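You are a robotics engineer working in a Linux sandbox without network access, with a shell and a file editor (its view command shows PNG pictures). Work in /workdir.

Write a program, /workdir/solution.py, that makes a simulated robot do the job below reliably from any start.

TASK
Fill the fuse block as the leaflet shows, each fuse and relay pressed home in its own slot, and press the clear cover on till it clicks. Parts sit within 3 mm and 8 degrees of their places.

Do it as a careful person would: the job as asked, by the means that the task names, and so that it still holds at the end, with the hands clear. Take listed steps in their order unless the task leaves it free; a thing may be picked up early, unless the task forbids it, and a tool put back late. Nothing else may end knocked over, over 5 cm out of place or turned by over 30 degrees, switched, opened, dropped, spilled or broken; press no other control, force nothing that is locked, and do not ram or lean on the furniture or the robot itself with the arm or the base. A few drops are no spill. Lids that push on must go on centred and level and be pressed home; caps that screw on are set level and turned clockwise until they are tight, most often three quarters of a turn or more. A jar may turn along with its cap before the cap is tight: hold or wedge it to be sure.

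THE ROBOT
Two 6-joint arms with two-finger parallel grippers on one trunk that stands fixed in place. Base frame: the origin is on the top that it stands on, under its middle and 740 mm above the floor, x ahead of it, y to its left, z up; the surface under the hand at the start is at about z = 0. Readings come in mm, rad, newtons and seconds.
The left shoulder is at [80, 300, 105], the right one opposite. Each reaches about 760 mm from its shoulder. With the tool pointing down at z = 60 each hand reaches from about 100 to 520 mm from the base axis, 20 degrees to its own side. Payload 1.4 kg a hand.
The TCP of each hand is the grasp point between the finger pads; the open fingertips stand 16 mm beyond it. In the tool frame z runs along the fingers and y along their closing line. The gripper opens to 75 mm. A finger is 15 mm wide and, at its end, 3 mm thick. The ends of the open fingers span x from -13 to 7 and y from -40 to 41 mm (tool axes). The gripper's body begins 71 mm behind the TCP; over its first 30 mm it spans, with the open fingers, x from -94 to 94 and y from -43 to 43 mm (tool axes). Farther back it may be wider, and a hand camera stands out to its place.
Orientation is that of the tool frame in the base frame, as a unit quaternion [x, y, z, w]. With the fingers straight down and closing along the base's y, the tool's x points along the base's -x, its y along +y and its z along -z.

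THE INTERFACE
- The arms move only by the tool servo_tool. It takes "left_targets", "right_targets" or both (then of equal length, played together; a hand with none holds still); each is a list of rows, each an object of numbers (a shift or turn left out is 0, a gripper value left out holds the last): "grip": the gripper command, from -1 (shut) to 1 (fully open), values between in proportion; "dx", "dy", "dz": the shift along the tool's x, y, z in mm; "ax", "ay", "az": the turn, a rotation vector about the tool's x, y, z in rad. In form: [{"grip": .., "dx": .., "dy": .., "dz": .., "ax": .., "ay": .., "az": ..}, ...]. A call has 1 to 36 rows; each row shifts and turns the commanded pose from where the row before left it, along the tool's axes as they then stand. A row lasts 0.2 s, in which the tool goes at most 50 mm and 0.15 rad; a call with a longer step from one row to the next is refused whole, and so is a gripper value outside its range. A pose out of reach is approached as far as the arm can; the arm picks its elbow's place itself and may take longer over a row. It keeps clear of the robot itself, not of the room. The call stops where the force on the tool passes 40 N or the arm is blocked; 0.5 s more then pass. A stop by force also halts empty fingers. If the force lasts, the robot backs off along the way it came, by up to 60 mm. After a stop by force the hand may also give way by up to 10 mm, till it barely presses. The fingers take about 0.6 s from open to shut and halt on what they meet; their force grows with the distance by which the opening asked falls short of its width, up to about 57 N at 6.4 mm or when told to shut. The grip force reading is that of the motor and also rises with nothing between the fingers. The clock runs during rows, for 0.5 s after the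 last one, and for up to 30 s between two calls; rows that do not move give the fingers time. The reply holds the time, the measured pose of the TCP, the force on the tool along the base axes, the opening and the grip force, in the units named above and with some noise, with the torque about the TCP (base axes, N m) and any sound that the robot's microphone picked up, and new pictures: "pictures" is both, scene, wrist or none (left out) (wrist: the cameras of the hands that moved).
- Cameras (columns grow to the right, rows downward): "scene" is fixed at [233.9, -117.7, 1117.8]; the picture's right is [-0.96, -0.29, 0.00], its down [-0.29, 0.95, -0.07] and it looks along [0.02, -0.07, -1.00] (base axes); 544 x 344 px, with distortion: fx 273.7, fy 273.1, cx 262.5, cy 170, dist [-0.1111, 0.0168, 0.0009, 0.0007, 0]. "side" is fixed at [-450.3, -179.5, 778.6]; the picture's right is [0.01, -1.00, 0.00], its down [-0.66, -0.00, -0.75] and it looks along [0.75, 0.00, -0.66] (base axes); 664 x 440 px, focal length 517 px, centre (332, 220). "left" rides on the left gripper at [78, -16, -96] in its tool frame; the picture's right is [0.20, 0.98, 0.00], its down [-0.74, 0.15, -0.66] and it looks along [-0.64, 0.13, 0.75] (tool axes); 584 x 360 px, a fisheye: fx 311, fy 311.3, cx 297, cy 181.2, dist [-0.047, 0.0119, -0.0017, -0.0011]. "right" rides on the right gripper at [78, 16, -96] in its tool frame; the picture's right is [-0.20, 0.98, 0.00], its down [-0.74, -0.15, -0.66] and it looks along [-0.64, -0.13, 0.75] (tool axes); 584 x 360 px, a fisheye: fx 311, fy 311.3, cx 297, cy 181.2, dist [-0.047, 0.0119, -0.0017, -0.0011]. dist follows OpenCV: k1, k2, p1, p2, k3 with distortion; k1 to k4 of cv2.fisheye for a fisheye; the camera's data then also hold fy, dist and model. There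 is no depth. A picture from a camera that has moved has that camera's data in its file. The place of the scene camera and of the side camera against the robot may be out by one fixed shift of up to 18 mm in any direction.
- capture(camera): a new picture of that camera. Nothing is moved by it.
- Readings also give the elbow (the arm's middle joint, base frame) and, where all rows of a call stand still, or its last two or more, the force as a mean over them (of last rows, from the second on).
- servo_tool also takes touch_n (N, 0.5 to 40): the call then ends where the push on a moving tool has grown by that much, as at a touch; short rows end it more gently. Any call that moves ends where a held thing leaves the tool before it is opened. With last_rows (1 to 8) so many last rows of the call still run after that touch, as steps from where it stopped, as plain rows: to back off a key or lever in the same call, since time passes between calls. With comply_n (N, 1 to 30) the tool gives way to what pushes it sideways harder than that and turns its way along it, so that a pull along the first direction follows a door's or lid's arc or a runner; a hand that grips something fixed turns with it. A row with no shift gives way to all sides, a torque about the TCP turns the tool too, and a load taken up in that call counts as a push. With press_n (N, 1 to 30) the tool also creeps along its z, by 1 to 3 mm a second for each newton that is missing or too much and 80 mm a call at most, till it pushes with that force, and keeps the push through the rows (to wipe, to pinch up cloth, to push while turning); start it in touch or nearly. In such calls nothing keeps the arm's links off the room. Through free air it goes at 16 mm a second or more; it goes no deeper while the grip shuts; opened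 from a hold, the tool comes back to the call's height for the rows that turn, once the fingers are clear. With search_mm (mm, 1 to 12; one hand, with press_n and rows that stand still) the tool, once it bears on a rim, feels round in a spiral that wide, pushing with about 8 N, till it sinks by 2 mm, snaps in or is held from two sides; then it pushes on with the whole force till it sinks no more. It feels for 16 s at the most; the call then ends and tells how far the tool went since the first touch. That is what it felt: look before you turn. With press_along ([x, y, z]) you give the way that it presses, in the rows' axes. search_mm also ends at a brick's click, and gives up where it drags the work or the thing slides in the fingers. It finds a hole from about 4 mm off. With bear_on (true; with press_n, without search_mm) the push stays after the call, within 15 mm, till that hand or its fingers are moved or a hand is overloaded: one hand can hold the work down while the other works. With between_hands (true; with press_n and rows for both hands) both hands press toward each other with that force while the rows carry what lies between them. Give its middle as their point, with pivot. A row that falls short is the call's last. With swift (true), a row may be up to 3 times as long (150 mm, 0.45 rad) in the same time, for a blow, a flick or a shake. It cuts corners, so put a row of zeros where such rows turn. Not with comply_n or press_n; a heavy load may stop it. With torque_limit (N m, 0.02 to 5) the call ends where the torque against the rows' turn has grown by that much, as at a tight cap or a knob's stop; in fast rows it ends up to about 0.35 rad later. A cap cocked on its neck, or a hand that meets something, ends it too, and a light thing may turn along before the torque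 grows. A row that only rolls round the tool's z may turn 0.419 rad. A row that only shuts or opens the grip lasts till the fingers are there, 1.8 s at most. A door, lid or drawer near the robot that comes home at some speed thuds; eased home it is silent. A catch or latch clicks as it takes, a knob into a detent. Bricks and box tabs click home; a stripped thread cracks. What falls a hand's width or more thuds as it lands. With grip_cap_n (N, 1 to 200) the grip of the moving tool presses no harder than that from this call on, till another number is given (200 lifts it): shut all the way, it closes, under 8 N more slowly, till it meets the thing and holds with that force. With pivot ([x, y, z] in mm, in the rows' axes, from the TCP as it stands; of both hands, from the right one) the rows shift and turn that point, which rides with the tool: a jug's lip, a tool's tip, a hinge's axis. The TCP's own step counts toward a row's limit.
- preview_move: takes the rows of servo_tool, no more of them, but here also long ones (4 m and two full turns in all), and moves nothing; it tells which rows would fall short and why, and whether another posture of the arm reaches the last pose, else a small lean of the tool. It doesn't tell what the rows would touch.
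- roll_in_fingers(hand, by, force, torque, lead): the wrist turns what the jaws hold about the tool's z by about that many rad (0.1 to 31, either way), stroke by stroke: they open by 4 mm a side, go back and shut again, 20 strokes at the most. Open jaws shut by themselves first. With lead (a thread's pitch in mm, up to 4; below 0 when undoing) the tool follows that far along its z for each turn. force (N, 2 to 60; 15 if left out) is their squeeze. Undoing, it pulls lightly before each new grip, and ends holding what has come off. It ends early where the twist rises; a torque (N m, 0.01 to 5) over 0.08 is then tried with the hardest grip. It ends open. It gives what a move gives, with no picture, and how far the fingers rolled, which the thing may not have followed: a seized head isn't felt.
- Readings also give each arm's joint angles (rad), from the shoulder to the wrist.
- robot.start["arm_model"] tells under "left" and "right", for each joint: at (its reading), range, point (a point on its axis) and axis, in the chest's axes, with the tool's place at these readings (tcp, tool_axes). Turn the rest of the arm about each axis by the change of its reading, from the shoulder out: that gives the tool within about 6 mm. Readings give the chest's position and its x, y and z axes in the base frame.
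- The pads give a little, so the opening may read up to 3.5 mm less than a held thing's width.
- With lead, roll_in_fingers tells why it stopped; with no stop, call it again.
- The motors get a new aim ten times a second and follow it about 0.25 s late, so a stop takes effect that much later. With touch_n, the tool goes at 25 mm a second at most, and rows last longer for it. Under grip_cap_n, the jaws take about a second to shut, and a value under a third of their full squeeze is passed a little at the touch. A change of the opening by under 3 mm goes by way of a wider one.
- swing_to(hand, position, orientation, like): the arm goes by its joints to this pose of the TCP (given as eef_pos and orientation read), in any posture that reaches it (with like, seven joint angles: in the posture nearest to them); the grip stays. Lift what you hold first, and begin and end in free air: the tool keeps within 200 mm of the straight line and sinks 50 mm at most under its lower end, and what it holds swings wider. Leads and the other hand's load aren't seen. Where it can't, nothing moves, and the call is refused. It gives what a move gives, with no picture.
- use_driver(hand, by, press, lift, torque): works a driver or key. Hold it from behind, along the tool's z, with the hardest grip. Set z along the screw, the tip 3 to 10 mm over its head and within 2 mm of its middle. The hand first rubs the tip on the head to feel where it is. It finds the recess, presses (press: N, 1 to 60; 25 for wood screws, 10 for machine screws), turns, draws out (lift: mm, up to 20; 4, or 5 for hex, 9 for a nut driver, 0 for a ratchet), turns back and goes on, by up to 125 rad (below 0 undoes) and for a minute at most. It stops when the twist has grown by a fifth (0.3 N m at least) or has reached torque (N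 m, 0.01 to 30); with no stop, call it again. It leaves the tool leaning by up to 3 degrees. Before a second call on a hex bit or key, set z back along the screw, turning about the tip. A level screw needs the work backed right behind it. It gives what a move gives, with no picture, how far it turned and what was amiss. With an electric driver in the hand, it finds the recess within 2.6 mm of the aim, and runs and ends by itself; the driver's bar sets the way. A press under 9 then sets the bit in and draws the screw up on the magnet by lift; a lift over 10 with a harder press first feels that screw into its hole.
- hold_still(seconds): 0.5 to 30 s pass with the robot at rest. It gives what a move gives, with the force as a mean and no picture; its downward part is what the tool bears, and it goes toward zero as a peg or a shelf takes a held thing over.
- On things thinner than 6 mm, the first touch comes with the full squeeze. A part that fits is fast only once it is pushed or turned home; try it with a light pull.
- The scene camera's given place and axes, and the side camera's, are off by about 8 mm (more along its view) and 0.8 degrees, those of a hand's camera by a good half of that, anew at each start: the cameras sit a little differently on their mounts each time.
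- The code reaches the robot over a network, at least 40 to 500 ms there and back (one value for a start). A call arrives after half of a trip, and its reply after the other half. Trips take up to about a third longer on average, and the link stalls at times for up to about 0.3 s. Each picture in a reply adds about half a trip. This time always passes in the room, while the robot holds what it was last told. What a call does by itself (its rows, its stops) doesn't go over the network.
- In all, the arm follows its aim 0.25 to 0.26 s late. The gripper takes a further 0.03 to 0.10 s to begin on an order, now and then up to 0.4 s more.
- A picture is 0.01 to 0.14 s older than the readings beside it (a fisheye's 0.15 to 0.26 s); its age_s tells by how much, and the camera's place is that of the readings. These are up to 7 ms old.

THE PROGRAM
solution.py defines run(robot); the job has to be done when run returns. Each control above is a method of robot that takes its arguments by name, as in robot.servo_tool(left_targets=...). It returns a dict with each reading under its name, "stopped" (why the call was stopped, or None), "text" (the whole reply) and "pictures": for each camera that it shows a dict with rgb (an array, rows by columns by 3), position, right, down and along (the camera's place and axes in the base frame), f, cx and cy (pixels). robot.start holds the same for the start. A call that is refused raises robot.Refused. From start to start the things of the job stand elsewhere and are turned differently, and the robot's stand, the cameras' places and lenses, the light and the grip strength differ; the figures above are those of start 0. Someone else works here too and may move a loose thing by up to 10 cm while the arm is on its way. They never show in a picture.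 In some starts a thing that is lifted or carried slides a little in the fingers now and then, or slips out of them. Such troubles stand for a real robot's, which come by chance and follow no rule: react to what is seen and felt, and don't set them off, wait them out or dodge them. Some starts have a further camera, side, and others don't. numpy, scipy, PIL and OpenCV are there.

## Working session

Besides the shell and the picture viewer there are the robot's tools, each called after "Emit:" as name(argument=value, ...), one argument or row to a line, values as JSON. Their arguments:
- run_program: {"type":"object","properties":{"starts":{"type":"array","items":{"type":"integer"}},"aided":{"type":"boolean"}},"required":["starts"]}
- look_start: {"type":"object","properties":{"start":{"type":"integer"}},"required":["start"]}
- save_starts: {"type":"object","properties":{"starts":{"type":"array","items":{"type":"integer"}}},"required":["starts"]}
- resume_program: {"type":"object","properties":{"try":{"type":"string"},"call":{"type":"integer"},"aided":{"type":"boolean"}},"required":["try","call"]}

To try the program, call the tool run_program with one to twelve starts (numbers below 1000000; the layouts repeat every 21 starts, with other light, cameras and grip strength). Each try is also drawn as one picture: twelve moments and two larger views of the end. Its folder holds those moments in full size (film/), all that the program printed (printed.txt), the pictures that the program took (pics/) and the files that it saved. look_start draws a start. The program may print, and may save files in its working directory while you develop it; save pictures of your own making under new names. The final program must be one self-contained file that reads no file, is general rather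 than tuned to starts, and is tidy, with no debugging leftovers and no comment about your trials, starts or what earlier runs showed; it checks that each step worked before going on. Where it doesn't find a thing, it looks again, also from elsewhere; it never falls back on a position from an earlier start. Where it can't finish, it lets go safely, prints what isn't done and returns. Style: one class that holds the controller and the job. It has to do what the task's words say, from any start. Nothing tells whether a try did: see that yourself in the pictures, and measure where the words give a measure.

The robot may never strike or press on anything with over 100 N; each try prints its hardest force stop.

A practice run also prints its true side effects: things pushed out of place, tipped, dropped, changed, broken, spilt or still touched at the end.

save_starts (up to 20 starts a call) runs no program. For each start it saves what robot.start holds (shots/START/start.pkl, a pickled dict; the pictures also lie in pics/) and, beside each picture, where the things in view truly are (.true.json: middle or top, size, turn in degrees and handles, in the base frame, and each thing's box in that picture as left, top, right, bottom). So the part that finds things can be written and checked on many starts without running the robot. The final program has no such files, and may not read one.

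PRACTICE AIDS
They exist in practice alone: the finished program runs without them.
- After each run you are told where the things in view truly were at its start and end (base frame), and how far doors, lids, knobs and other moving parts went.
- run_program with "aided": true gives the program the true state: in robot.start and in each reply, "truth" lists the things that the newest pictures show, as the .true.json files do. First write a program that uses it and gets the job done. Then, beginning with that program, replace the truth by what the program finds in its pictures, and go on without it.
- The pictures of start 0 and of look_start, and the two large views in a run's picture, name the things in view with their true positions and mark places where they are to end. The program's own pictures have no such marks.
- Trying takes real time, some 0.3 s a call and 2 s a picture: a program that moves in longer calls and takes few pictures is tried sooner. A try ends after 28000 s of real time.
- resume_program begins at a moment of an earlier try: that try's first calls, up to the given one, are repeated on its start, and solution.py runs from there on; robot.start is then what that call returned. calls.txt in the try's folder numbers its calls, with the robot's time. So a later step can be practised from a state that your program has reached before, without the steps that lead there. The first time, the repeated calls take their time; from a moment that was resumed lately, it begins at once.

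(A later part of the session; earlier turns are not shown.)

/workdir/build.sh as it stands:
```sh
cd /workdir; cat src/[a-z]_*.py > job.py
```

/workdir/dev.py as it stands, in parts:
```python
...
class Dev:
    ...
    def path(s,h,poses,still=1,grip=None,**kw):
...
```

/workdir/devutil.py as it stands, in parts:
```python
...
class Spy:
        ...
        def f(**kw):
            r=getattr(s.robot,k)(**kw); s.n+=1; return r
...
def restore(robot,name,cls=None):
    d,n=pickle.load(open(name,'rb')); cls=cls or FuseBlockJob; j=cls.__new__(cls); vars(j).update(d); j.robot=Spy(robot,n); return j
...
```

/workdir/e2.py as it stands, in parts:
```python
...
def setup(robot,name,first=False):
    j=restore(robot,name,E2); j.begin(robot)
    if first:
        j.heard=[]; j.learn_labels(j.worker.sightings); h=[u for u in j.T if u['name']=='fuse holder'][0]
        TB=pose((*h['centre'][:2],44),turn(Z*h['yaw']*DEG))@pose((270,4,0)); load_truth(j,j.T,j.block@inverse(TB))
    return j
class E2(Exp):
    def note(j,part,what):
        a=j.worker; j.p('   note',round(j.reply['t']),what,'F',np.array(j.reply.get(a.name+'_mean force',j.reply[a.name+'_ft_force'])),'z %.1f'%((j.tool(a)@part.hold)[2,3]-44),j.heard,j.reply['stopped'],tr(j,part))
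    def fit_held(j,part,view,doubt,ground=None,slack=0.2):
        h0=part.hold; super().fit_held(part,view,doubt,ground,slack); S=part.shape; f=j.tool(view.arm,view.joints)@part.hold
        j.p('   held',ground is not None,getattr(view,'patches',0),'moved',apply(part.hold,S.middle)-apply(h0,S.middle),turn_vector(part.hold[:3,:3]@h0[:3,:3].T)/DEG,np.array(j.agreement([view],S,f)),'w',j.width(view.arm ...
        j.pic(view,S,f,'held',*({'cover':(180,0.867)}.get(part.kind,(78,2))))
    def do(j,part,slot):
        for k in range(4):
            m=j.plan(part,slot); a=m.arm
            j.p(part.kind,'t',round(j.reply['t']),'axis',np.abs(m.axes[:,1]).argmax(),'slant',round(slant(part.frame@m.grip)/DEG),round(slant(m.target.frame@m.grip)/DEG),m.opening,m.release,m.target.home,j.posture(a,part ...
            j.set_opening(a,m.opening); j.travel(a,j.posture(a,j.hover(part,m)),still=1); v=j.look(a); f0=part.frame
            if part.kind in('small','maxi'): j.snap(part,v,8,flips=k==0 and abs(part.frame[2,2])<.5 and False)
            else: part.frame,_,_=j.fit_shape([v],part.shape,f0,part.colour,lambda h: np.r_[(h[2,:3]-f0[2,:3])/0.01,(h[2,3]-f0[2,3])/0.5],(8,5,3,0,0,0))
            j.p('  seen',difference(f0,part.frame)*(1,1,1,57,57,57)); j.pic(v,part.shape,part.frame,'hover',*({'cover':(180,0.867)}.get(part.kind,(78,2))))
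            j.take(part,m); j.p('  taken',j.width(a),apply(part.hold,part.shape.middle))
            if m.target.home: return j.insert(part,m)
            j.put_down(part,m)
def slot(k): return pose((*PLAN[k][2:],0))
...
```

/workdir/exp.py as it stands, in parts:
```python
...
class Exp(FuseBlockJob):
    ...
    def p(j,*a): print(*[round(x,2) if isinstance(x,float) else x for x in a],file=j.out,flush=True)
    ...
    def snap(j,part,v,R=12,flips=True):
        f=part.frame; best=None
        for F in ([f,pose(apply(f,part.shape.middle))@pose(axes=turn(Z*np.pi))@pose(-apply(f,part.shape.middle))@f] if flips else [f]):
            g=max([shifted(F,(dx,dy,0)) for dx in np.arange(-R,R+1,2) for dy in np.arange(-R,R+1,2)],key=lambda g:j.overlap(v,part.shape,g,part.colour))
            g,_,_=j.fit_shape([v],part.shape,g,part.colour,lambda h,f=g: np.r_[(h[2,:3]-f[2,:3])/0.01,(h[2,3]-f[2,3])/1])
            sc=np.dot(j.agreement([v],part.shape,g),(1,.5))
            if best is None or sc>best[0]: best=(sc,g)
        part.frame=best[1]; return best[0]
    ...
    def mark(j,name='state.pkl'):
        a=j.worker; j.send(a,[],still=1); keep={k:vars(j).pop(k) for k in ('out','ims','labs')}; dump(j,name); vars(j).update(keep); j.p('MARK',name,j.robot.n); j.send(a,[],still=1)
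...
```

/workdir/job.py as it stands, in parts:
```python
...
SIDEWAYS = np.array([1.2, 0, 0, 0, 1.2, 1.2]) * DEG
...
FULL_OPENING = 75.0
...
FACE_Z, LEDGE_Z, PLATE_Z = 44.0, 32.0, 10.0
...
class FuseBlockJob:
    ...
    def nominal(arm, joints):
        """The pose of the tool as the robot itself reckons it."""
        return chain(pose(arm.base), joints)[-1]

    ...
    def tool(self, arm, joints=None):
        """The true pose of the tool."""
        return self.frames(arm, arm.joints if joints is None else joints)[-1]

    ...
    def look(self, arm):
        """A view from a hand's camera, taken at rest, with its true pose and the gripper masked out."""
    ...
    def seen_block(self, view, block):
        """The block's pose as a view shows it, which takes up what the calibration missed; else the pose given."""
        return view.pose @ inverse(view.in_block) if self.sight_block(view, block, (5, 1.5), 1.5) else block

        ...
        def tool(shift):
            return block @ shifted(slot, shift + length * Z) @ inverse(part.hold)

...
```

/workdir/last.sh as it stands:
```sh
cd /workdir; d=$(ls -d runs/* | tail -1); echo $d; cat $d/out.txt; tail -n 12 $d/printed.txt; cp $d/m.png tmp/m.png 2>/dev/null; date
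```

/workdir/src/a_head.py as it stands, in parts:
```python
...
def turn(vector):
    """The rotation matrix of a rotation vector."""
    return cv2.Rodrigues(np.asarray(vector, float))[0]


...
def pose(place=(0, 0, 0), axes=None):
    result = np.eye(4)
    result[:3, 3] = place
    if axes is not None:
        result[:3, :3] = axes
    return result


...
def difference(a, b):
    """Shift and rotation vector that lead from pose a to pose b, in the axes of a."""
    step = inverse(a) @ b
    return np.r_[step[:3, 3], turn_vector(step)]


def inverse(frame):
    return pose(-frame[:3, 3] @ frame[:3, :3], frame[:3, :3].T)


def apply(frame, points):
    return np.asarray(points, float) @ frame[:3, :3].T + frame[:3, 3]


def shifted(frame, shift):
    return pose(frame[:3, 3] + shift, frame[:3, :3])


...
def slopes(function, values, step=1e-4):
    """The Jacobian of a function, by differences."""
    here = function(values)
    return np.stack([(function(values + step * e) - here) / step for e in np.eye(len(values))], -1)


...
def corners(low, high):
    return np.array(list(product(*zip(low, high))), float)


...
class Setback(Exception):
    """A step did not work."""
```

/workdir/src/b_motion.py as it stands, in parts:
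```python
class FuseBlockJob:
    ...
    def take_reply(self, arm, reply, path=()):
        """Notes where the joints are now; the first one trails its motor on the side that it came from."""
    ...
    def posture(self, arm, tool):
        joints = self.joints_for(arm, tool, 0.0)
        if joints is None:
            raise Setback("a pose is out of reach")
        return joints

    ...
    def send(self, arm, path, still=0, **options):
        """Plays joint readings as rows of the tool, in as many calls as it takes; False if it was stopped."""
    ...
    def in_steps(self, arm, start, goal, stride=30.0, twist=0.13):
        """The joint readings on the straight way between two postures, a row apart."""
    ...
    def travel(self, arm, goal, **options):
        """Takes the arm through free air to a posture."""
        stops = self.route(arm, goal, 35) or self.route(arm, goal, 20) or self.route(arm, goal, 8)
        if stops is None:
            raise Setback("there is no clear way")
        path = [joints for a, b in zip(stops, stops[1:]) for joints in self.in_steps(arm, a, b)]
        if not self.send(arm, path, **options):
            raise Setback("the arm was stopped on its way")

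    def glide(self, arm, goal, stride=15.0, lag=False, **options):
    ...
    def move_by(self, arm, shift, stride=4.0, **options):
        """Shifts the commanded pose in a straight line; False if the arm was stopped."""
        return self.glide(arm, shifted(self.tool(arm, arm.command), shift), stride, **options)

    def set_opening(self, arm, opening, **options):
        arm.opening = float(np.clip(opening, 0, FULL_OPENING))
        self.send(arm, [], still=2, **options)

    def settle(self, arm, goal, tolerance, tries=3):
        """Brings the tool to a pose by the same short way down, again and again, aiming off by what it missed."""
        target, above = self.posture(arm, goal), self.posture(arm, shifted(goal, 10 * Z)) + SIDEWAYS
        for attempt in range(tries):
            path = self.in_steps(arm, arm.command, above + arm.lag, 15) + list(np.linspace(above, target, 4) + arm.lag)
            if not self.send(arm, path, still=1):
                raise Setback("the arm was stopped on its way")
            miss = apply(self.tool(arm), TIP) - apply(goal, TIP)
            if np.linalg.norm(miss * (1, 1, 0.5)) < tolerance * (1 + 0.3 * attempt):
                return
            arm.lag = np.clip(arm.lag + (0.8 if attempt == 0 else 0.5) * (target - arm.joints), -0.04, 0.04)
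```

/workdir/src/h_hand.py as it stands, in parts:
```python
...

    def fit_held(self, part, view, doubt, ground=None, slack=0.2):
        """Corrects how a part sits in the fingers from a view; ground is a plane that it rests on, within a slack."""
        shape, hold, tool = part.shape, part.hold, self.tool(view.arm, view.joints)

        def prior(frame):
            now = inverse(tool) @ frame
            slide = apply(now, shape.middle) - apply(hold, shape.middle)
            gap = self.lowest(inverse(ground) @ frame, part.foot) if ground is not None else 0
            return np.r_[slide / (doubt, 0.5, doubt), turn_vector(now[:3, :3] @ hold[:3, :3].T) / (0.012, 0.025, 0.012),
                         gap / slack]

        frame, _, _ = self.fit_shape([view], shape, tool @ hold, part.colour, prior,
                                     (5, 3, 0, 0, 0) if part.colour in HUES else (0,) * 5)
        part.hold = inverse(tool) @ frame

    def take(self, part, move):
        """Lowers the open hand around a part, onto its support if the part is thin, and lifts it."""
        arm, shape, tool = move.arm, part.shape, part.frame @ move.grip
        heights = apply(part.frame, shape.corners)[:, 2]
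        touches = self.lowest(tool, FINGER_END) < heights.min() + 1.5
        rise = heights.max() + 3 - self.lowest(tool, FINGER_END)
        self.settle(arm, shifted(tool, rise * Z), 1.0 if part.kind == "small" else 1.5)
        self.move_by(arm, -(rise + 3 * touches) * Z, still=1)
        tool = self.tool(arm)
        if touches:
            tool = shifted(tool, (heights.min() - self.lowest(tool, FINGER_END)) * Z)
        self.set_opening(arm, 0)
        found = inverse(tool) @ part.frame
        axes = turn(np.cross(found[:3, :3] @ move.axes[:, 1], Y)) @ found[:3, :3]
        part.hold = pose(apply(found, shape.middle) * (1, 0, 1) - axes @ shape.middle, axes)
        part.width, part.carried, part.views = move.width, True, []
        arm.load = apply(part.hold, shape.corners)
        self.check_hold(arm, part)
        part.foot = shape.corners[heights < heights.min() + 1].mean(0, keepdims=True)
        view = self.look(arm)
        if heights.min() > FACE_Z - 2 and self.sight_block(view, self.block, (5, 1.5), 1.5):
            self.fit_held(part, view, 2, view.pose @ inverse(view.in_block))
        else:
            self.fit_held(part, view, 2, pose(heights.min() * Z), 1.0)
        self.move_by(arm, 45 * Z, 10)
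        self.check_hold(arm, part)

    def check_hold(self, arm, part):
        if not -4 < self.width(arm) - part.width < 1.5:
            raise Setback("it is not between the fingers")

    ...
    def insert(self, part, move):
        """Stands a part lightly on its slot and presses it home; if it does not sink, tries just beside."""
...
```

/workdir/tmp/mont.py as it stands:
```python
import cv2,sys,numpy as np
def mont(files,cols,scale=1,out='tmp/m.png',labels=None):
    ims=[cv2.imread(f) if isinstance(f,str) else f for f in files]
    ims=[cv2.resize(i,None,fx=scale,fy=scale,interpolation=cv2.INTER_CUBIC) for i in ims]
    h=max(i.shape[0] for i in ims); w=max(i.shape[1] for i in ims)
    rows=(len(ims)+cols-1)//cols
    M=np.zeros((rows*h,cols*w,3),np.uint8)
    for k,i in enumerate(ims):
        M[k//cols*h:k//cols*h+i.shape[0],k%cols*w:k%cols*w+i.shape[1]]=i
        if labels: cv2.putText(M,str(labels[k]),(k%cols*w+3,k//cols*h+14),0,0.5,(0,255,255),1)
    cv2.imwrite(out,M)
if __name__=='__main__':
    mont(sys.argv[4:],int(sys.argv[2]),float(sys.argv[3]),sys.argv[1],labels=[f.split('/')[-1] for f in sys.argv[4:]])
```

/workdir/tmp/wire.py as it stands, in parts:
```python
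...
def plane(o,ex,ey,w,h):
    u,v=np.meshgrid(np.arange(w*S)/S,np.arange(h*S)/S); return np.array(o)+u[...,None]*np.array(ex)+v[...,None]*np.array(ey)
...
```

Emit:
resume_program(
  try="023_start10",
  call=81,
  aided=true,
)

```text
start 10: the program ran to its end; ended at 212 s after 20 calls; force stops 0; side effects: fb maxi is still touched; picture: runs/024_start10/film.png
truly, at the start (base frame, mm): red small fuse middle [175.0, 104.0, 10.0], turned -43.0 degrees; blue small fuse middle [375.0, -5.0, 10.0], turned -67.0 degrees; yellow small fuse middle [156.0, -106.0, 10.0], turned -125.0 degrees; blue small fuse middle [93.0, -99.0, 10.0], turned -39.0 degrees; red small fuse middle [283.0, 1.0, 10.0], turned 143.0 degrees; green maxi fuse middle [387.0, -65.0, 5.0], turned -149.0 degrees; orange maxi fuse middle [264.0, -371.0, 5.0], turned -163.0 degrees; green maxi fuse middle [111.0, -51.0, 5.0], turned 40.0 degrees; white cube relay middle [281.0, -301.0, 19.0], turned 118.0 degrees; grey cube relay middle [574.0, -218.0, 19.0], turned -126.0 degrees; grey cube relay middle [417.0, -430.0, 19.0], turned -123.0 degrees; clear fuse cover middle [645.0, -380.0, 33.0], turned 131.0 degrees; relay holder middle [534.0, -442.0, 9.0], turned -45.0 degrees; leaflet middle [564.0, -21.0, 133.0], turned -45.0 degrees; fuse holder middle [180.0, -32.0, 9.0], turned -45.0 degrees
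truly, at the end (base frame, mm): red small fuse middle [175.0, 104.0, 10.0], turned -43.0 degrees; blue small fuse middle [375.0, -5.0, 10.0], turned -67.0 degrees; yellow small fuse middle [346.0, -248.0, 47.0], turned 135.0 degrees; blue small fuse middle [93.0, -99.0, 10.0], turned -39.0 degrees; red small fuse middle [283.0, 1.0, 10.0], turned 143.0 degrees; green maxi fuse middle [386.0, -66.0, 5.0], turned -149.0 degrees; orange maxi fuse middle [367.0, -226.0, 48.0], turned 135.0 degrees; green maxi fuse middle [111.0, -51.0, 5.0], turned 40.0 degrees; white cube relay middle [281.0, -301.0, 19.0], turned 118.0 degrees; grey cube relay middle [574.0, -218.0, 19.0], turned -126.0 degrees; grey cube relay middle [417.0, -430.0, 19.0], turned -123.0 degrees; clear fuse cover middle [645.0, -380.0, 33.0], turned 131.0 degrees; leaflet middle [564.0, -21.0, 133.0], turned -45.0 degrees; fuse holder middle [180.0, -32.0, 9.0], turned -45.0 degrees; relay holder middle [534.0, -442.0, 9.0], turned -45.0 degrees; pin holder middle [-336.0, 647.0, 10.0], turned -45.0 degrees
```

```bash
cd /workdir; sh last.sh
```

```text
runs/024_start10
12.03 -2.03
above [ -0.14   0.65 -10.58  -0.17   0.01  -0.01] F [0.8 0.1 0.8] w 42.9 [([387.0, -65.0, 5.0], -149.0, 90), ([111.0, -51.0, 5.0], 40.0, 90)]
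down [-0.3   0.12 -1.38  0.1  -0.06 -0.01] F [2.  2.7 5.4] w 42.9 [([387.0, -65.0, 5.0], -149.0, 90), ([111.0, -51.0, 5.0], 40.0, 90)]
o34 [-0.29  1.26 -1.2  -0.02 -0.11 -0.02] F [1.3 2.1 3.1] w 34.1 [([387.0, -65.0, 5.0], -149.0, 90), ([111.0, -51.0, 5.0], 40.0, 90)]
o29 [-0.53  1.4  -1.07 -0.07 -0.2  -0.07] F [1.4 1.4 3.2] w 29.0 [([386.0, -66.0, 5.0], -149.0, 90), ([111.0, -51.0, 5.0], 40.0, 90)]
o25 [-0.56  1.27 -1.08 -0.05 -0.2  -0.07] F [-0.1  1.3  3.5] w 28.1 [([386.0, -66.0, 5.0], -149.0, 90), ([111.0, -51.0, 5.0], 40.0, 90)]
o20 [-0.56  1.27 -1.08 -0.05 -0.2  -0.07] F [-0.3  0.8  2.8] w 27.8 [([386.0, -66.0, 5.0], -149.0, 90), ([111.0, -51.0, 5.0], 40.0, 90)]
o0 [-0.56  1.27 -1.08 -0.05 -0.2  -0.07] F [-0.5  0.8  2.9] w 27.8 [([386.0, -66.0, 5.0], -149.0, 90), ([111.0, -51.0, 5.0], 40.0, 90)]
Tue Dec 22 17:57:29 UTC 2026
```

View /workdir/tmp/m.png

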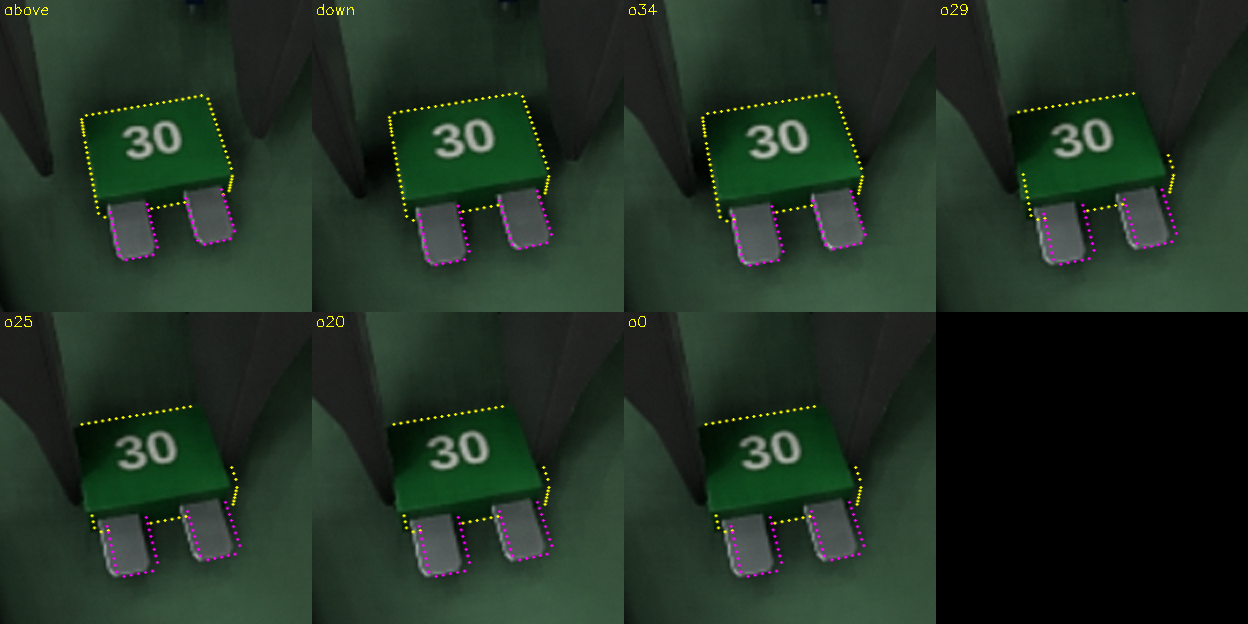

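```bash
cd /workdir
python3 - <<'EOF'
s=open('/workdir/src/h_hand.py').read()
old=s[s.index("        self.set_opening(arm, 0)\n        found"):s.index("        self.move_by(arm, 45 * Z, 10)\n        self.check_hold(arm, part)\n\n    def check_hold")]
new='''        self.close_on(arm, move.width)
        found = inverse(tool) @ part.frame
        axes = turn(np.cross(found[:3, :3] @ move.axes[:, 1], Y)) @ found[:3, :3]
        part.hold = pose(apply(found, shape.middle) * (1, 0, 1) - axes @ shape.middle, axes)
        part.width, part.carried, part.views = move.width, True, []
        arm.load = apply(part.hold, shape.corners)
        self.check_hold(arm, part)
        if move.target.home and heights.min() > FACE_Z - 3:
            part.foot = shape.corners[heights < heights.min() + 1].mean(0, keepdims=True)
            view = self.look(arm)
            self.fit_held(part, view, 2, self.seen_block(view, self.block))
'''
s=s.replace(old,new)
s=s.replace("doubt, ground=None, slack=0.2):","doubt, ground=None):").replace("ground is a plane that it rests on, within a slack.","ground is the block's pose if the part rests on it.").replace("gap / slack]","gap / 0.2]")
open('/workdir/src/h_hand.py','w').write(s)
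s=open('/workdir/src/b_motion.py').read()
s=s.replace('''    def settle(self''','''    def close_on(self, arm, width):
        """Shuts a hand in stages, so that it does not flick a light thing."""
        rows = [{"grip": 2 * max(opening, 0) / FULL_OPENING - 1} for opening in (width + 1.5, width - 2, 0)]
        arm.opening = 0.0
        self.take_reply(arm, self.robot.servo_tool(**{arm.name + "_targets": rows}))

    def settle(self''')
open('/workdir/src/b_motion.py','w').write(s)
s=open('/workdir/e2.py').read()
s=s.replace("ground=None,slack=0.2)","ground=None)").replace("doubt,ground,slack)","doubt,ground)")
open('/workdir/e2.py','w').write(s)
s=open('/workdir/exp.py').read()
s=s.replace("(h[2,3]-f[2,3])/1])","(h[2,3]-f[2,3])/0.2])")
open('/workdir/exp.py','w').write(s)
EOF
sh build.sh
cat > solution.py <<'EOF'
import sys; sys.path.insert(0,'/workdir')
from e2 import *
import traceback
def run(robot):
    j=setup(robot,'/workdir/runs/023_start10/s6.pkl'); P=j.parts; a=j.worker; j.heard=[]
    for k in (5,8,9,11):
        try: j.do(P[k],slot(k)) if k<11 else j.do(j.cover,pose((0,0,36)))
        except Exception: j.p(traceback.format_exc()); break
        j.mark('s%d.pkl'%k)
EOF
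```

```text
(no output)
```

Emit:
resume_program(
  try="023_start10",
  call=81,
  aided=true,
)

```text
start 10: the program ran to its end; ended at 200 s after 8 calls; force stops 0; side effects: fb maxi is still touched; picture: runs/025_start10/film.png
truly, at the start (base frame, mm): red small fuse middle [175.0, 104.0, 10.0], turned -43.0 degrees; blue small fuse middle [375.0, -5.0, 10.0], turned -67.0 degrees; yellow small fuse middle [156.0, -106.0, 10.0], turned -125.0 degrees; blue small fuse middle [93.0, -99.0, 10.0], turned -39.0 degrees; red small fuse middle [283.0, 1.0, 10.0], turned 143.0 degrees; green maxi fuse middle [387.0, -65.0, 5.0], turned -149.0 degrees; orange maxi fuse middle [264.0, -371.0, 5.0], turned -163.0 degrees; green maxi fuse middle [111.0, -51.0, 5.0], turned 40.0 degrees; white cube relay middle [281.0, -301.0, 19.0], turned 118.0 degrees; grey cube relay middle [574.0, -218.0, 19.0], turned -126.0 degrees; grey cube relay middle [417.0, -430.0, 19.0], turned -123.0 degrees; clear fuse cover middle [645.0, -380.0, 33.0], turned 131.0 degrees; relay holder middle [534.0, -442.0, 9.0], turned -45.0 degrees; leaflet middle [564.0, -21.0, 133.0], turned -45.0 degrees; fuse holder middle [180.0, -32.0, 9.0], turned -45.0 degrees
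truly, at the end (base frame, mm): red small fuse middle [175.0, 104.0, 10.0], turned -43.0 degrees; blue small fuse middle [375.0, -5.0, 10.0], turned -67.0 degrees; yellow small fuse middle [346.0, -248.0, 47.0], turned 135.0 degrees; blue small fuse middle [93.0, -99.0, 10.0], turned -39.0 degrees; red small fuse middle [283.0, 1.0, 10.0], turned 143.0 degrees; green maxi fuse middle [387.0, -67.0, 15.0], turned -148.0 degrees; orange maxi fuse middle [367.0, -226.0, 48.0], turned 135.0 degrees; green maxi fuse middle [111.0, -51.0, 5.0], turned 40.0 degrees; white cube relay middle [281.0, -301.0, 19.0], turned 118.0 degrees; grey cube relay middle [574.0, -218.0, 19.0], turned -126.0 degrees; grey cube relay middle [417.0, -430.0, 19.0], turned -123.0 degrees; clear fuse cover middle [645.0, -380.0, 33.0], turned 131.0 degrees; leaflet middle [564.0, -21.0, 133.0], turned -45.0 degrees; fuse holder middle [180.0, -32.0, 9.0], turned -45.0 degrees; relay holder middle [534.0, -442.0, 9.0], turned -45.0 degrees; pin holder middle [-336.0, 647.0, 10.0], turned -45.0 degrees
```

```bash
cd /workdir; sh last.sh | cut -c1-230
```

```text
runs/025_start10
maxi t 183 axis 0 slant 0 0 43.2 43.2 False [ 42.26  36.83  80.88  64.99   0.95 -80.3 ] [ 24.27  22.96  92.18  67.72   1.1  -83.29]
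  seen [ 1.37 -0.16  0.43  0.58  0.15 -0.17]
Traceback (most recent call last):
  File "solution.py", line 7, in run
    try: j.do(P[k],slot(k)) if k<11 else j.do(j.cover,pose((0,0,36)))
         ~~~~^^^^^^^^^^^^^^
  File "/workdir/e2.py", line 23, in do
    j.take(part,m); j.p('  taken',j.width(a),apply(part.hold,part.shape.middle))
    ~~~~~~^^^^^^^^
  File "/workdir/job.py", line 1171, in take
    self.check_hold(arm, part)
    ~~~~~~~~~~~~~~~^^^^^^^^^^^
  File "/workdir/job.py", line 1181, in check_hold
    raise Setback("it is not between the fingers")
job.Setback: it is not between the fingers

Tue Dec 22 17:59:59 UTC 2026
```

View /workdir/tmp/m.png

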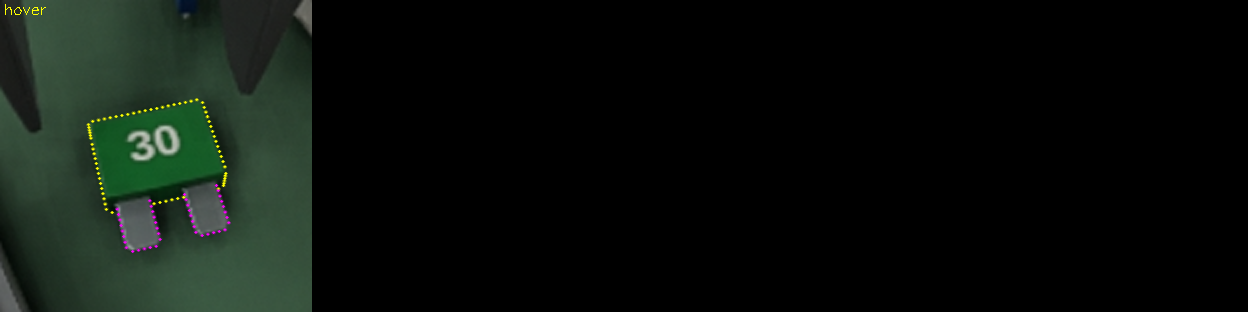

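```bash
cd /workdir; tail -9 runs/025_start10/calls.txt; cat > solution.py <<'EOF'
import sys; sys.path.insert(0,'/workdir')
from e2 import *
def run(robot):
    out=open('out.txt','w'); ims=[]; labs=[]
    def st(l,r):
        print(l,r['t'],r['right_eef_pos'],r['right_ft_force'],r['right_width'],r['right_gripper_force'],[(t['centre'],t['yaw'],t['tilt']) for t in r['truth'] if t['name'].startswith('green')][:1],file=out,flush=True)
        im=r['pictures']['right']['rgb'][::-1,::-1,::-1]; im=np.clip(im[110:266,180:336]*1.5,0,255).astype(np.uint8); ims.append(cv2.resize(im,None,fx=2,fy=2,interpolation=cv2.INTER_CUBIC)); labs.append(l); mont(ims,4,1,'m.png',labs)
    st('down',robot.servo_tool(right_targets=[{'dx':0.0}],pictures='wrist'))
    for o in (30.7,27.2,0):
        st('o%s'%o,robot.servo_tool(right_targets=[{'grip':2*o/75-1}],pictures='wrist'))
EOF
```

```text
81 183.4 s servo_tool
82 185.3 s servo_tool
83 189.3 s servo_tool
84 190.2 s servo_tool
85 192.2 s servo_tool
86 194.3 s servo_tool
87 196.2 s servo_tool
88 197.9 s servo_tool
89 199.6 s servo_tool
```

Emit:
resume_program(
  try="025_start10",
  call=88,
  aided=true,
)

```text
start 10: the program ran to its end; ended at 203 s after 4 calls; force stops 0; side effects: fb maxi is still touched; picture: runs/026_start10/film.png
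truly, at the start (base frame, mm): red small fuse middle [175.0, 104.0, 10.0], turned -43.0 degrees; blue small fuse middle [375.0, -5.0, 10.0], turned -67.0 degrees; yellow small fuse middle [156.0, -106.0, 10.0], turned -125.0 degrees; blue small fuse middle [93.0, -99.0, 10.0], turned -39.0 degrees; red small fuse middle [283.0, 1.0, 10.0], turned 143.0 degrees; green maxi fuse middle [387.0, -65.0, 5.0], turned -149.0 degrees; orange maxi fuse middle [264.0, -371.0, 5.0], turned -163.0 degrees; green maxi fuse middle [111.0, -51.0, 5.0], turned 40.0 degrees; white cube relay middle [281.0, -301.0, 19.0], turned 118.0 degrees; grey cube relay middle [574.0, -218.0, 19.0], turned -126.0 degrees; grey cube relay middle [417.0, -430.0, 19.0], turned -123.0 degrees; clear fuse cover middle [645.0, -380.0, 33.0], turned 131.0 degrees; relay holder middle [534.0, -442.0, 9.0], turned -45.0 degrees; leaflet middle [564.0, -21.0, 133.0], turned -45.0 degrees; fuse holder middle [180.0, -32.0, 9.0], turned -45.0 degrees
truly, at the end (base frame, mm): red small fuse middle [175.0, 104.0, 10.0], turned -43.0 degrees; blue small fuse middle [375.0, -5.0, 10.0], turned -67.0 degrees; yellow small fuse middle [346.0, -248.0, 47.0], turned 135.0 degrees; blue small fuse middle [93.0, -99.0, 10.0], turned -39.0 degrees; red small fuse middle [283.0, 1.0, 10.0], turned 143.0 degrees; green maxi fuse middle [387.0, -67.0, 15.0], turned -147.0 degrees; orange maxi fuse middle [367.0, -226.0, 48.0], turned 135.0 degrees; green maxi fuse middle [111.0, -51.0, 5.0], turned 40.0 degrees; white cube relay middle [281.0, -301.0, 19.0], turned 118.0 degrees; grey cube relay middle [574.0, -218.0, 19.0], turned -126.0 degrees; grey cube relay middle [417.0, -430.0, 19.0], turned -123.0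 degrees; clear fuse cover middle [645.0, -380.0, 33.0], turned 131.0 degrees; leaflet middle [564.0, -21.0, 133.0], turned -45.0 degrees; fuse holder middle [180.0, -32.0, 9.0], turned -45.0 degrees; relay holder middle [534.0, -442.0, 9.0], turned -45.0 degrees; pin holder middle [-336.0, 647.0, 10.0], turned -45.0 degrees
```

```bash
cd /workdir; sh last.sh | cut -c1-230
```

```text
runs/026_start10
down 198.8 [387.5, -63.9, 16.0] [1.1, 1.9, 3.2] 42.8 0.0 [([396.0, -61.0, 15.0], -59.0, 90)]
o30.7 199.9 [388.0, -63.5, 15.9] [-1.3, 0.1, 2.8] 31.2 1.0 [([396.0, -61.0, 15.0], -59.0, 90)]
o27.2 201.4 [387.9, -63.2, 15.8] [-0.4, -0.9, 2.4] 27.4 0.0 [([393.0, -63.0, 15.0], -60.0, 90)]
o0 202.6 [387.9, -63.6, 15.8] [0.6, 0.6, 2.8] 7.8 58.4 [([387.0, -67.0, 15.0], -147.0, 90)]
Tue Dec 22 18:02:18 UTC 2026
```

View /workdir/tmp/m.png

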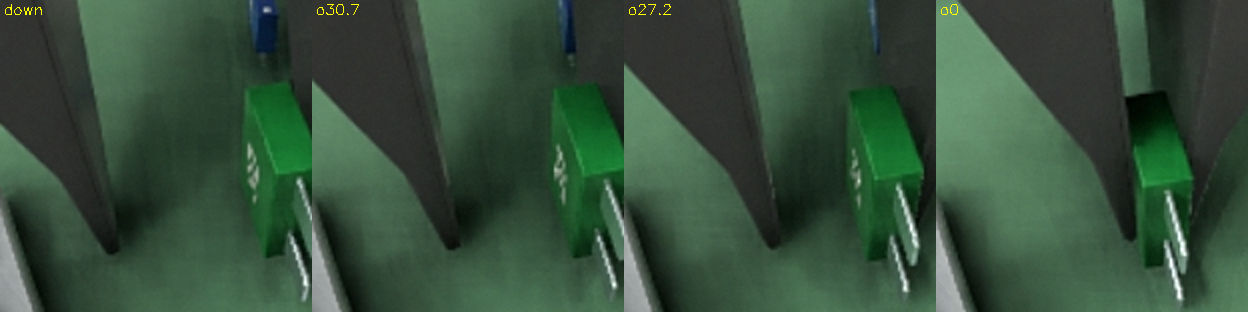

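```bash
cd /workdir
python3 - <<'EOF'
s=open('/workdir/src/b_motion.py').read()
old=s[s.index("        target, above = self.posture(arm, goal), self"):s.index("                raise Setback(\"the arm was stopped on its way\")\n            miss")]
new='''        target, near, above = (self.posture(arm, shifted(goal, height * Z)) for height in (0, 7, 14))
        for attempt in range(tries):
            path = self.in_steps(arm, arm.command, near + arm.lag, 15) if attempt else []
            path += self.in_steps(arm, (path or [arm.command])[-1], above + SIDEWAYS + arm.lag, 15)
            path += list(np.array([(above + SIDEWAYS + near) / 2, near, (near + target) / 2, target]) + arm.lag)
            if not self.send(arm, path, still=1):
'''
s=s.replace(old,new)
s=s.replace("""            if np.linalg.norm(miss * (1, 1, 0.5)) <""","""            self.trace('miss', miss)
            if np.linalg.norm(miss * (1, 1, 0.5)) <""")
open('/workdir/src/b_motion.py','w').write(s)
s=open('/workdir/src/h_hand.py').read()
s=s.replace("rise = heights.max() + 3 - self","rise = heights.max() + 5 - self")
open('/workdir/src/h_hand.py','w').write(s)
s=open('/workdir/e2.py').read()
s=s.replace("class E2(Exp):\n","class E2(Exp):\n    def trace(j,*a): j.p('     ',*a)\n")
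open('/workdir/e2.py','w').write(s)
EOF
sh build.sh
cat > solution.py <<'EOF'
import sys; sys.path.insert(0,'/workdir')
from e2 import *
import traceback
def run(robot):
    j=setup(robot,'/workdir/runs/023_start10/s6.pkl'); P=j.parts; a=j.worker; j.heard=[]
    for k in (5,8,9,11):
        try: j.do(P[k],slot(k)) if k<11 else j.do(j.cover,pose((0,0,36)))
        except Exception: j.p(traceback.format_exc()); break
        j.mark('s%d.pkl'%k)
EOF
```

```text
(no output)
```

Emit:
resume_program(
  try="023_start10",
  call=81,
  aided=true,
)

```text
start 10: the program ran to its end; ended at 389 s after 95 calls; force stops 0; side effects: fb maxi is still touched; picture: runs/027_start10/film.png
truly, at the start (base frame, mm): red small fuse middle [175.0, 104.0, 10.0], turned -43.0 degrees; blue small fuse middle [375.0, -5.0, 10.0], turned -67.0 degrees; yellow small fuse middle [156.0, -106.0, 10.0], turned -125.0 degrees; blue small fuse middle [93.0, -99.0, 10.0], turned -39.0 degrees; red small fuse middle [283.0, 1.0, 10.0], turned 143.0 degrees; green maxi fuse middle [387.0, -65.0, 5.0], turned -149.0 degrees; orange maxi fuse middle [264.0, -371.0, 5.0], turned -163.0 degrees; green maxi fuse middle [111.0, -51.0, 5.0], turned 40.0 degrees; white cube relay middle [281.0, -301.0, 19.0], turned 118.0 degrees; grey cube relay middle [574.0, -218.0, 19.0], turned -126.0 degrees; grey cube relay middle [417.0, -430.0, 19.0], turned -123.0 degrees; clear fuse cover middle [645.0, -380.0, 33.0], turned 131.0 degrees; relay holder middle [534.0, -442.0, 9.0], turned -45.0 degrees; leaflet middle [564.0, -21.0, 133.0], turned -45.0 degrees; fuse holder middle [180.0, -32.0, 9.0], turned -45.0 degrees
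truly, at the end (base frame, mm): red small fuse middle [175.0, 104.0, 10.0], turned -43.0 degrees; blue small fuse middle [375.0, -5.0, 10.0], turned -67.0 degrees; yellow small fuse middle [346.0, -248.0, 47.0], turned 135.0 degrees; blue small fuse middle [93.0, -99.0, 10.0], turned -39.0 degrees; red small fuse middle [283.0, 1.0, 10.0], turned 143.0 degrees; green maxi fuse middle [317.0, -192.0, 71.0], turned 135.0 degrees; orange maxi fuse middle [367.0, -226.0, 48.0], turned 135.0 degrees; green maxi fuse middle [111.0, -51.0, 5.0], turned 40.0 degrees; white cube relay middle [281.0, -301.0, 19.0], turned 118.0 degrees; grey cube relay middle [574.0, -218.0, 19.0], turned -126.0 degrees; grey cube relay middle [417.0, -430.0, 19.0], turned -123.0 degrees; clear fuse cover middle [645.0, -380.0, 33.0], turned 131.0 degrees; fuse holder middle [180.0, -32.0, 9.0], turned -45.0 degrees; leaflet middle [564.0, -21.0, 133.0], turned -45.0 degrees; relay holder middle [534.0, -442.0, 9.0], turned -45.0 degrees; pin holder middle [-336.0, 647.0, 10.0], turned -45.0 degrees
```

```bash
cd /workdir; sh last.sh | cut -c1-200
```

```text
runs/027_start10
maxi t 183 axis 0 slant 0 0 43.2 43.2 False [ 42.26  36.83  80.88  64.99   0.95 -80.3 ] [ 24.27  22.96  92.18  67.72   1.1  -83.29]
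  seen [ 1.54 -0.16  0.16  0.57  0.08 -0.23]
      miss [-5.76 -1.74 -5.41]
      miss [-3.43 -0.52 -4.38]
      miss [-0.5   0.23 -1.91]
  taken 27.9 [ 1.21  0.   11.44]
maxi t 210 axis 0 slant 35 55 43.2 43.2 True [ 37.68  34.97  86.96  75.38  33.38 -65.77] [  9.5  -24.69 153.29   4.85 -27.3  -23.75]
  seen [ 0.95 -0.07 -0.13  0.05  0.06 -0.11]
      miss [-0.63  0.52 -1.27]
   held True 12 moved [-0.22  0.05 -0.06] [-0.18 -0.71  0.11] [0.76 0.93] w 28.0
  taken 28.0 [-1.46  0.05 14.85]
   held False 26 moved [-0.14 -0.15  0.25] [ 0.   -0.73 -0.01] [0.81 0.83] w 28.0
      miss [-0.06 -4.49 -0.25]
      miss [-0.58  0.42 -0.29]
   note 236 [ 0.    0.   -0.63  1.13 -2.05] F [0.57 0.12 1.97] z 10.8 [] None [([-59.2, -9.4, 15.0], 135.0, 1), ([-305.3, -67.4, -39.0], 40.0, 90)]
   note 242 12 F [4.87 3.39 7.84] z 3.1 [] None [([-57.8, -9.4, 10.0], 135.0, 1), ([-305.3, -67.4, -39.0], 40.0, 90)]
   note 243 [-0.47 -1.25 -9.79] F [4.82 3.06 8.06] z 3.1 [] None [([-57.8, -9.4, 10.0], 135.0, 1), ([-305.3, -67.4, -39.0], 40.0, 90)]
   note 246 20 F [8.29 6.05 9.78] z 5.5 [] stopped in row 10 (right hand): the arm was blocked; the commanded pose is now the measured one [([-57.8, -9.4, 10.0], 135.0, 1), ([-305.3, -67.4, -39.0], 40
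   note 250 28 F [-6.8 -2.5  6.9] z 4.7 [] stopped in row 13 (right hand): the arm was blocked; the commanded pose is now the measured one [([-57.8, -9.4, 9.0], 135.0, 1), ([-305.3, -67.4, -39.0], 40.
   note 253 34 F [-8.5 -3.8  7.5] z 4.5 [] stopped in row 13 (right hand): the arm was blocked; the commanded pose is now the measured one [([-57.8, -9.4, 9.0], 135.0, 1), ([-305.3, -67.4, -39.0], 40.
      miss [ 0.95 -2.04 -1.98]
      miss [ 1.19 -0.8   0.19]
   note 263 [ 0.    2.2   1.88 -0.42 -1.23] F [ 0.29 -0.68  3.67] z 11.8 [] None [([-55.6, -8.7, 16.0], 135.0, 1), ([-305.3, -67.4, -39.0], 40.0, 90)]
   note 269 12 F [3.03 1.74 8.31] z 2.9 [] None [([-57.8, -9.4, 10.0], 135.0, 1), ([-305.3, -67.4, -39.0], 40.0, 90)]
   note 270 [ -0.32  -1.97 -10.15] F [3.1  1.59 8.28] z 2.9 [] None [([-57.8, -9.4, 10.0], 135.0, 1), ([-305.3, -67.4, -39.0], 40.0, 90)]
   note 273 20 F [ 4.26  5.03 12.78] z 4.4 [] stopped in row 10 (right hand): the arm was blocked; the commanded pose is now the measured one [([-57.8, -9.4, 9.0], 135.0, 1), ([-305.3, -67.4, -39.0], 
   note 277 28 F [-5.7 -2.5  6.4] z 4.2 [] stopped in row 13 (right hand): the arm was blocked; the commanded pose is now the measured one [([-57.8, -9.4, 9.0], 135.0, 1), ([-305.3, -67.4, -39.0], 40.
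   note 280 34 F [-7.  -4.   7.6] z 4.3 [] stopped in row 14 (right hand): the arm was blocked; the commanded pose is now the measured one [([-57.8, -9.4, 9.0], 135.0, 2), ([-305.3, -67.4, -39.0], 40.
      miss [-1.16  1.19 -0.08]
      miss [0.07 0.94 0.07]
   note 290 [ 0.   -2.2   0.11  2.17 -0.78] F [ 0.17 -0.03  1.82] z 12.1 [] None [([-57.8, -10.8, 16.0], 135.0, 1), ([-305.3, -67.4, -39.0], 40.0, 90)]
   note 296 12 F [5.21 4.19 5.6 ] z 4.9 [] None [([-58.5, -10.1, 12.0], 135.0, 1), ([-305.3, -67.4, -39.0], 40.0, 90)]
   note 297 [ 0.4  -2.25 -8.  ] F [6.28 4.12 5.36] z 4.9 [] None [([-58.5, -10.1, 12.0], 135.0, 1), ([-305.3, -67.4, -39.0], 40.0, 90)]
   note 300 20 F [9.79 7.76 8.6 ] z 5.9 [] stopped in row 10 (right hand): the arm was blocked; the commanded pose is now the measured one [([-58.5, -10.1, 10.0], 135.0, 1), ([-305.3, -67.4, -39.0], 4
   note 304 28 F [-4.9 -2.2  5.2] z 5.6 [] stopped in row 14 (right hand): the arm was blocked; the commanded pose is now the measured one [([-58.5, -10.1, 10.0], 135.0, 1), ([-305.3, -67.4, -39.0], 4
   note 307 34 F [-7.3 -2.7  5.7] z 5.5 [] stopped in row 13 (right hand): the arm was blocked; the commanded pose is now the measured one [([-58.5, -10.1, 10.0], 135.0, 1), ([-305.3, -67.4, -39.0], 4
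      miss [ 1.78 -0.12  2.25]
      miss [0.29 0.53 0.04]
   note 317 [ 0.    0.   -0.33  0.15 -0.99] F [0.55 0.37 1.78] z 11.9 [] None [([-58.5, -10.1, 16.0], 135.0, 1), ([-305.3, -67.4, -39.0], 40.0, 90)]
   note 323 12 F [3.8  4.55 6.45] z 3.3 [] None [([-58.5, -10.1, 11.0], 135.0, 1), ([-305.3, -67.4, -39.0], 40.0, 90)]
   note 324 [-0.66 -2.02 -9.6 ] F [3.5  4.13 6.82] z 3.3 [] None [([-58.5, -10.1, 11.0], 135.0, 1), ([-305.3, -67.4, -39.0], 40.0, 90)]
   note 327 20 F [ 7.18  5.91 10.27] z 5.5 [] stopped in row 10 (right hand): the arm was blocked; the commanded pose is now the measured one [([-57.8, -9.4, 10.0], 135.0, 1), ([-305.3, -67.4, -39.0],
   note 331 28 F [-6.  -2.3  5.4] z 5.3 [] stopped in row 14 (right hand): the arm was blocked; the commanded pose is now the measured one [([-58.5, -10.1, 9.0], 135.0, 1), ([-305.3, -67.4, -39.0], 40
   note 334 34 F [-6.3 -1.8  6.8] z 4.9 [] stopped in row 13 (right hand): the arm was blocked; the commanded pose is now the measured one [([-58.5, -10.1, 9.0], 135.0, 1), ([-305.3, -67.4, -39.0], 40
      miss [-1.59 -0.62 -2.58]
      miss [-0.93  1.42 -0.72]
   note 344 [ 0.    4.4  -0.52  0.99 -0.2 ] F [-0.01  0.5   2.14] z 12.7 [] None [([-59.2, -5.2, 17.0], 135.0, 0), ([-305.3, -67.4, -39.0], 40.0, 90)]
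   note 350 12 F [ 3.51  0.24 11.27] z 7.6 [] None [([-57.1, -5.9, 17.0], 135.0, 1), ([-305.3, -67.4, -39.0], 40.0, 90)]
   note 351 [-0.14  2.17 -5.36] F [ 3.19  0.28 10.9 ] z 7.5 [] None [([-57.1, -5.9, 17.0], 135.0, 1), ([-305.3, -67.4, -39.0], 40.0, 90)]
   note 354 20 F [-0.37  1.85 17.35] z 12.4 [] stopped in row 10 (right hand): the arm was blocked; the commanded pose is now the measured one [([-56.4, -0.9, 17.0], 135.0, 1), ([-305.3, -67.4, -39.0]
   note 358 28 F [-6.9 -3.1  7.2] z 5.2 [] stopped in row 14 (right hand): the arm was blocked; the commanded pose is now the measured one [([-57.8, -9.4, 10.0], 135.0, 1), ([-305.3, -67.4, -39.0], 40
   note 362 34 F [-8.8 -3.7  6.5] z 4.5 [] stopped in row 14 (right hand): the arm was blocked; the commanded pose is now the measured one [([-57.8, -9.4, 9.0], 135.0, 1), ([-305.3, -67.4, -39.0], 40.
      miss [ 0.69 -0.33  0.59]
   note 369 [ 0.   -4.4   2.07 -0.38 -0.2 ] F [-0.18 -0.29  1.86] z 12.8 [] None [([-56.4, -15.1, 17.0], 135.0, 0), ([-305.3, -67.4, -39.0], 40.0, 90)]
   note 375 12 F [0.94 0.83 9.85] z 7.0 [] None [([-58.5, -15.8, 17.0], 135.0, 0), ([-305.3, -67.4, -39.0], 40.0, 90)]
   note 376 [-1.17 -8.35 -6.07] F [ 0.38  0.88 10.63] z 7.0 [] None [([-58.5, -15.8, 17.0], 135.0, 0), ([-305.3, -67.4, -39.0], 40.0, 90)]
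   note 379 20 F [-1.5 -1.3  0.2] z 13.1 [] stopped in row 9 (right hand): the arm was blocked; the commanded pose is now the measured one [([-57.8, -12.2, 17.0], 135.0, 1), ([-305.3, -67.4, -39.0], 4
   note 382 28 F [-1.4 -0.3 -0.6] z 15.2 [] stopped in row 12 (right hand): the arm was blocked; the commanded pose is now the measured one [([-57.8, -12.2, 19.0], 135.0, 2), ([-305.3, -67.4, -39.0], 
   note 386 34 F [-1.1  0.3  0.1] z 14.6 [] stopped in row 12 (right hand): the arm was blocked; the commanded pose is now the measured one [([-58.5, -12.9, 19.0], 135.0, 1), ([-305.3, -67.4, -39.0], 
Traceback (most recent call last):
  File "solution.py", line 7, in run
    try: j.do(P[k],slot(k)) if k<11 else j.do(j.cover,pose((0,0,36)))
         ~~~~^^^^^^^^^^^^^^
  File "/workdir/e2.py", line 25, in do
    if m.target.home: return j.insert(part,m)
                             ~~~~~~~~^^^^^^^^
  File "/workdir/job.py", line 1268, in insert
    raise Setback("it does not go into its slot")
job.Setback: it does not go into its slot

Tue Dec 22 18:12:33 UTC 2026
```

View /workdir/tmp/m.png

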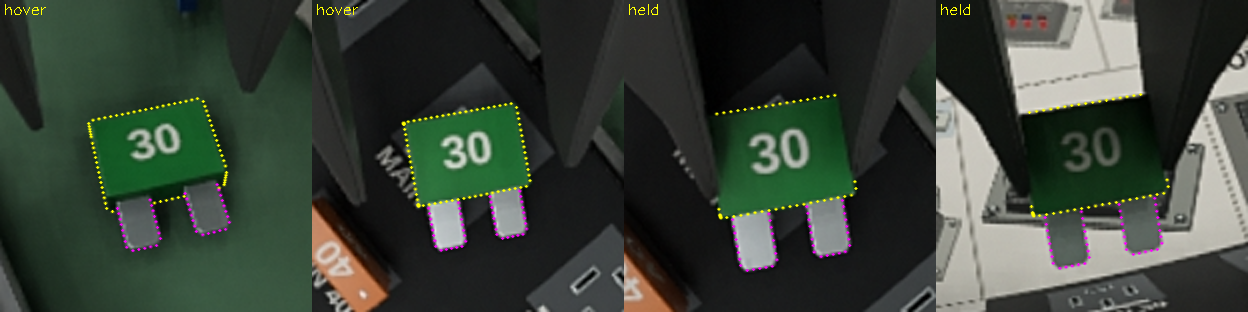

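```bash
cd /workdir
cat > tmp/t_blk.py <<'EOF'
import sys; sys.path.insert(0,'/workdir')
from e2 import *
class R: start={}; Refused=Exception
j=restore(R(),'/workdir/runs/023_start10/s6.pkl',FuseBlockJob); a=j.worker
for name,q,loc,prev,force,row in (('A',[2.07,-10.03,136.15,20.46,-27.65,-34.91],(13,0,29),20,28,14),('B',[9.5,-24.69,153.29,4.85,-27.3,-23.75],(18,0,28),12,20,10),('up',[14,21,94,67,0,0],(0,0,25),20,28,0)):
    q=np.array(q)*DEG; lever=slopes(lambda x: apply(j.tool(a,x),loc),q)
    path=[q+(-prev*Z)@lever/STIFFNESS]
    for f in np.linspace(.5,1,4)*force: path+=j.in_steps(a,path[-1],q+(-f*Z)@lever/STIFFNESS,12)
    print(name,len(path))
    for i,p in enumerate(path):
        d=difference(j.nominal(a,q),j.nominal(a,p))
        if i in (0,row-2,row-1,row,len(path)-1): print(i,'%.0f mm %.2f rad'%(np.linalg.norm(d[:3]),np.linalg.norm(d[3:])),(p-q)/DEG)
EOF
python3 tmp/t_blk.py
```

```text
A 13
0 106 mm 0.40 rad [ 0.01  4.3   4.95 13.01  6.17 -0.  ]
12 146 mm 0.56 rad [ 0.01  6.03  6.92 18.21  8.64 -0.  ]
B 9
0 78 mm 0.29 rad [ 0.01  2.34  3.29 10.66  3.23 -0.  ]
8 129 mm 0.48 rad [ 0.01  3.9   5.48 17.76  5.39 -0.  ]
up 5
0 36 mm 0.05 rad [ 0.01  4.34  2.96 -4.63  0.58 -0.11]
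4 51 mm 0.07 rad [ 0.01  6.07  4.14 -6.49  0.82 -0.15]
```

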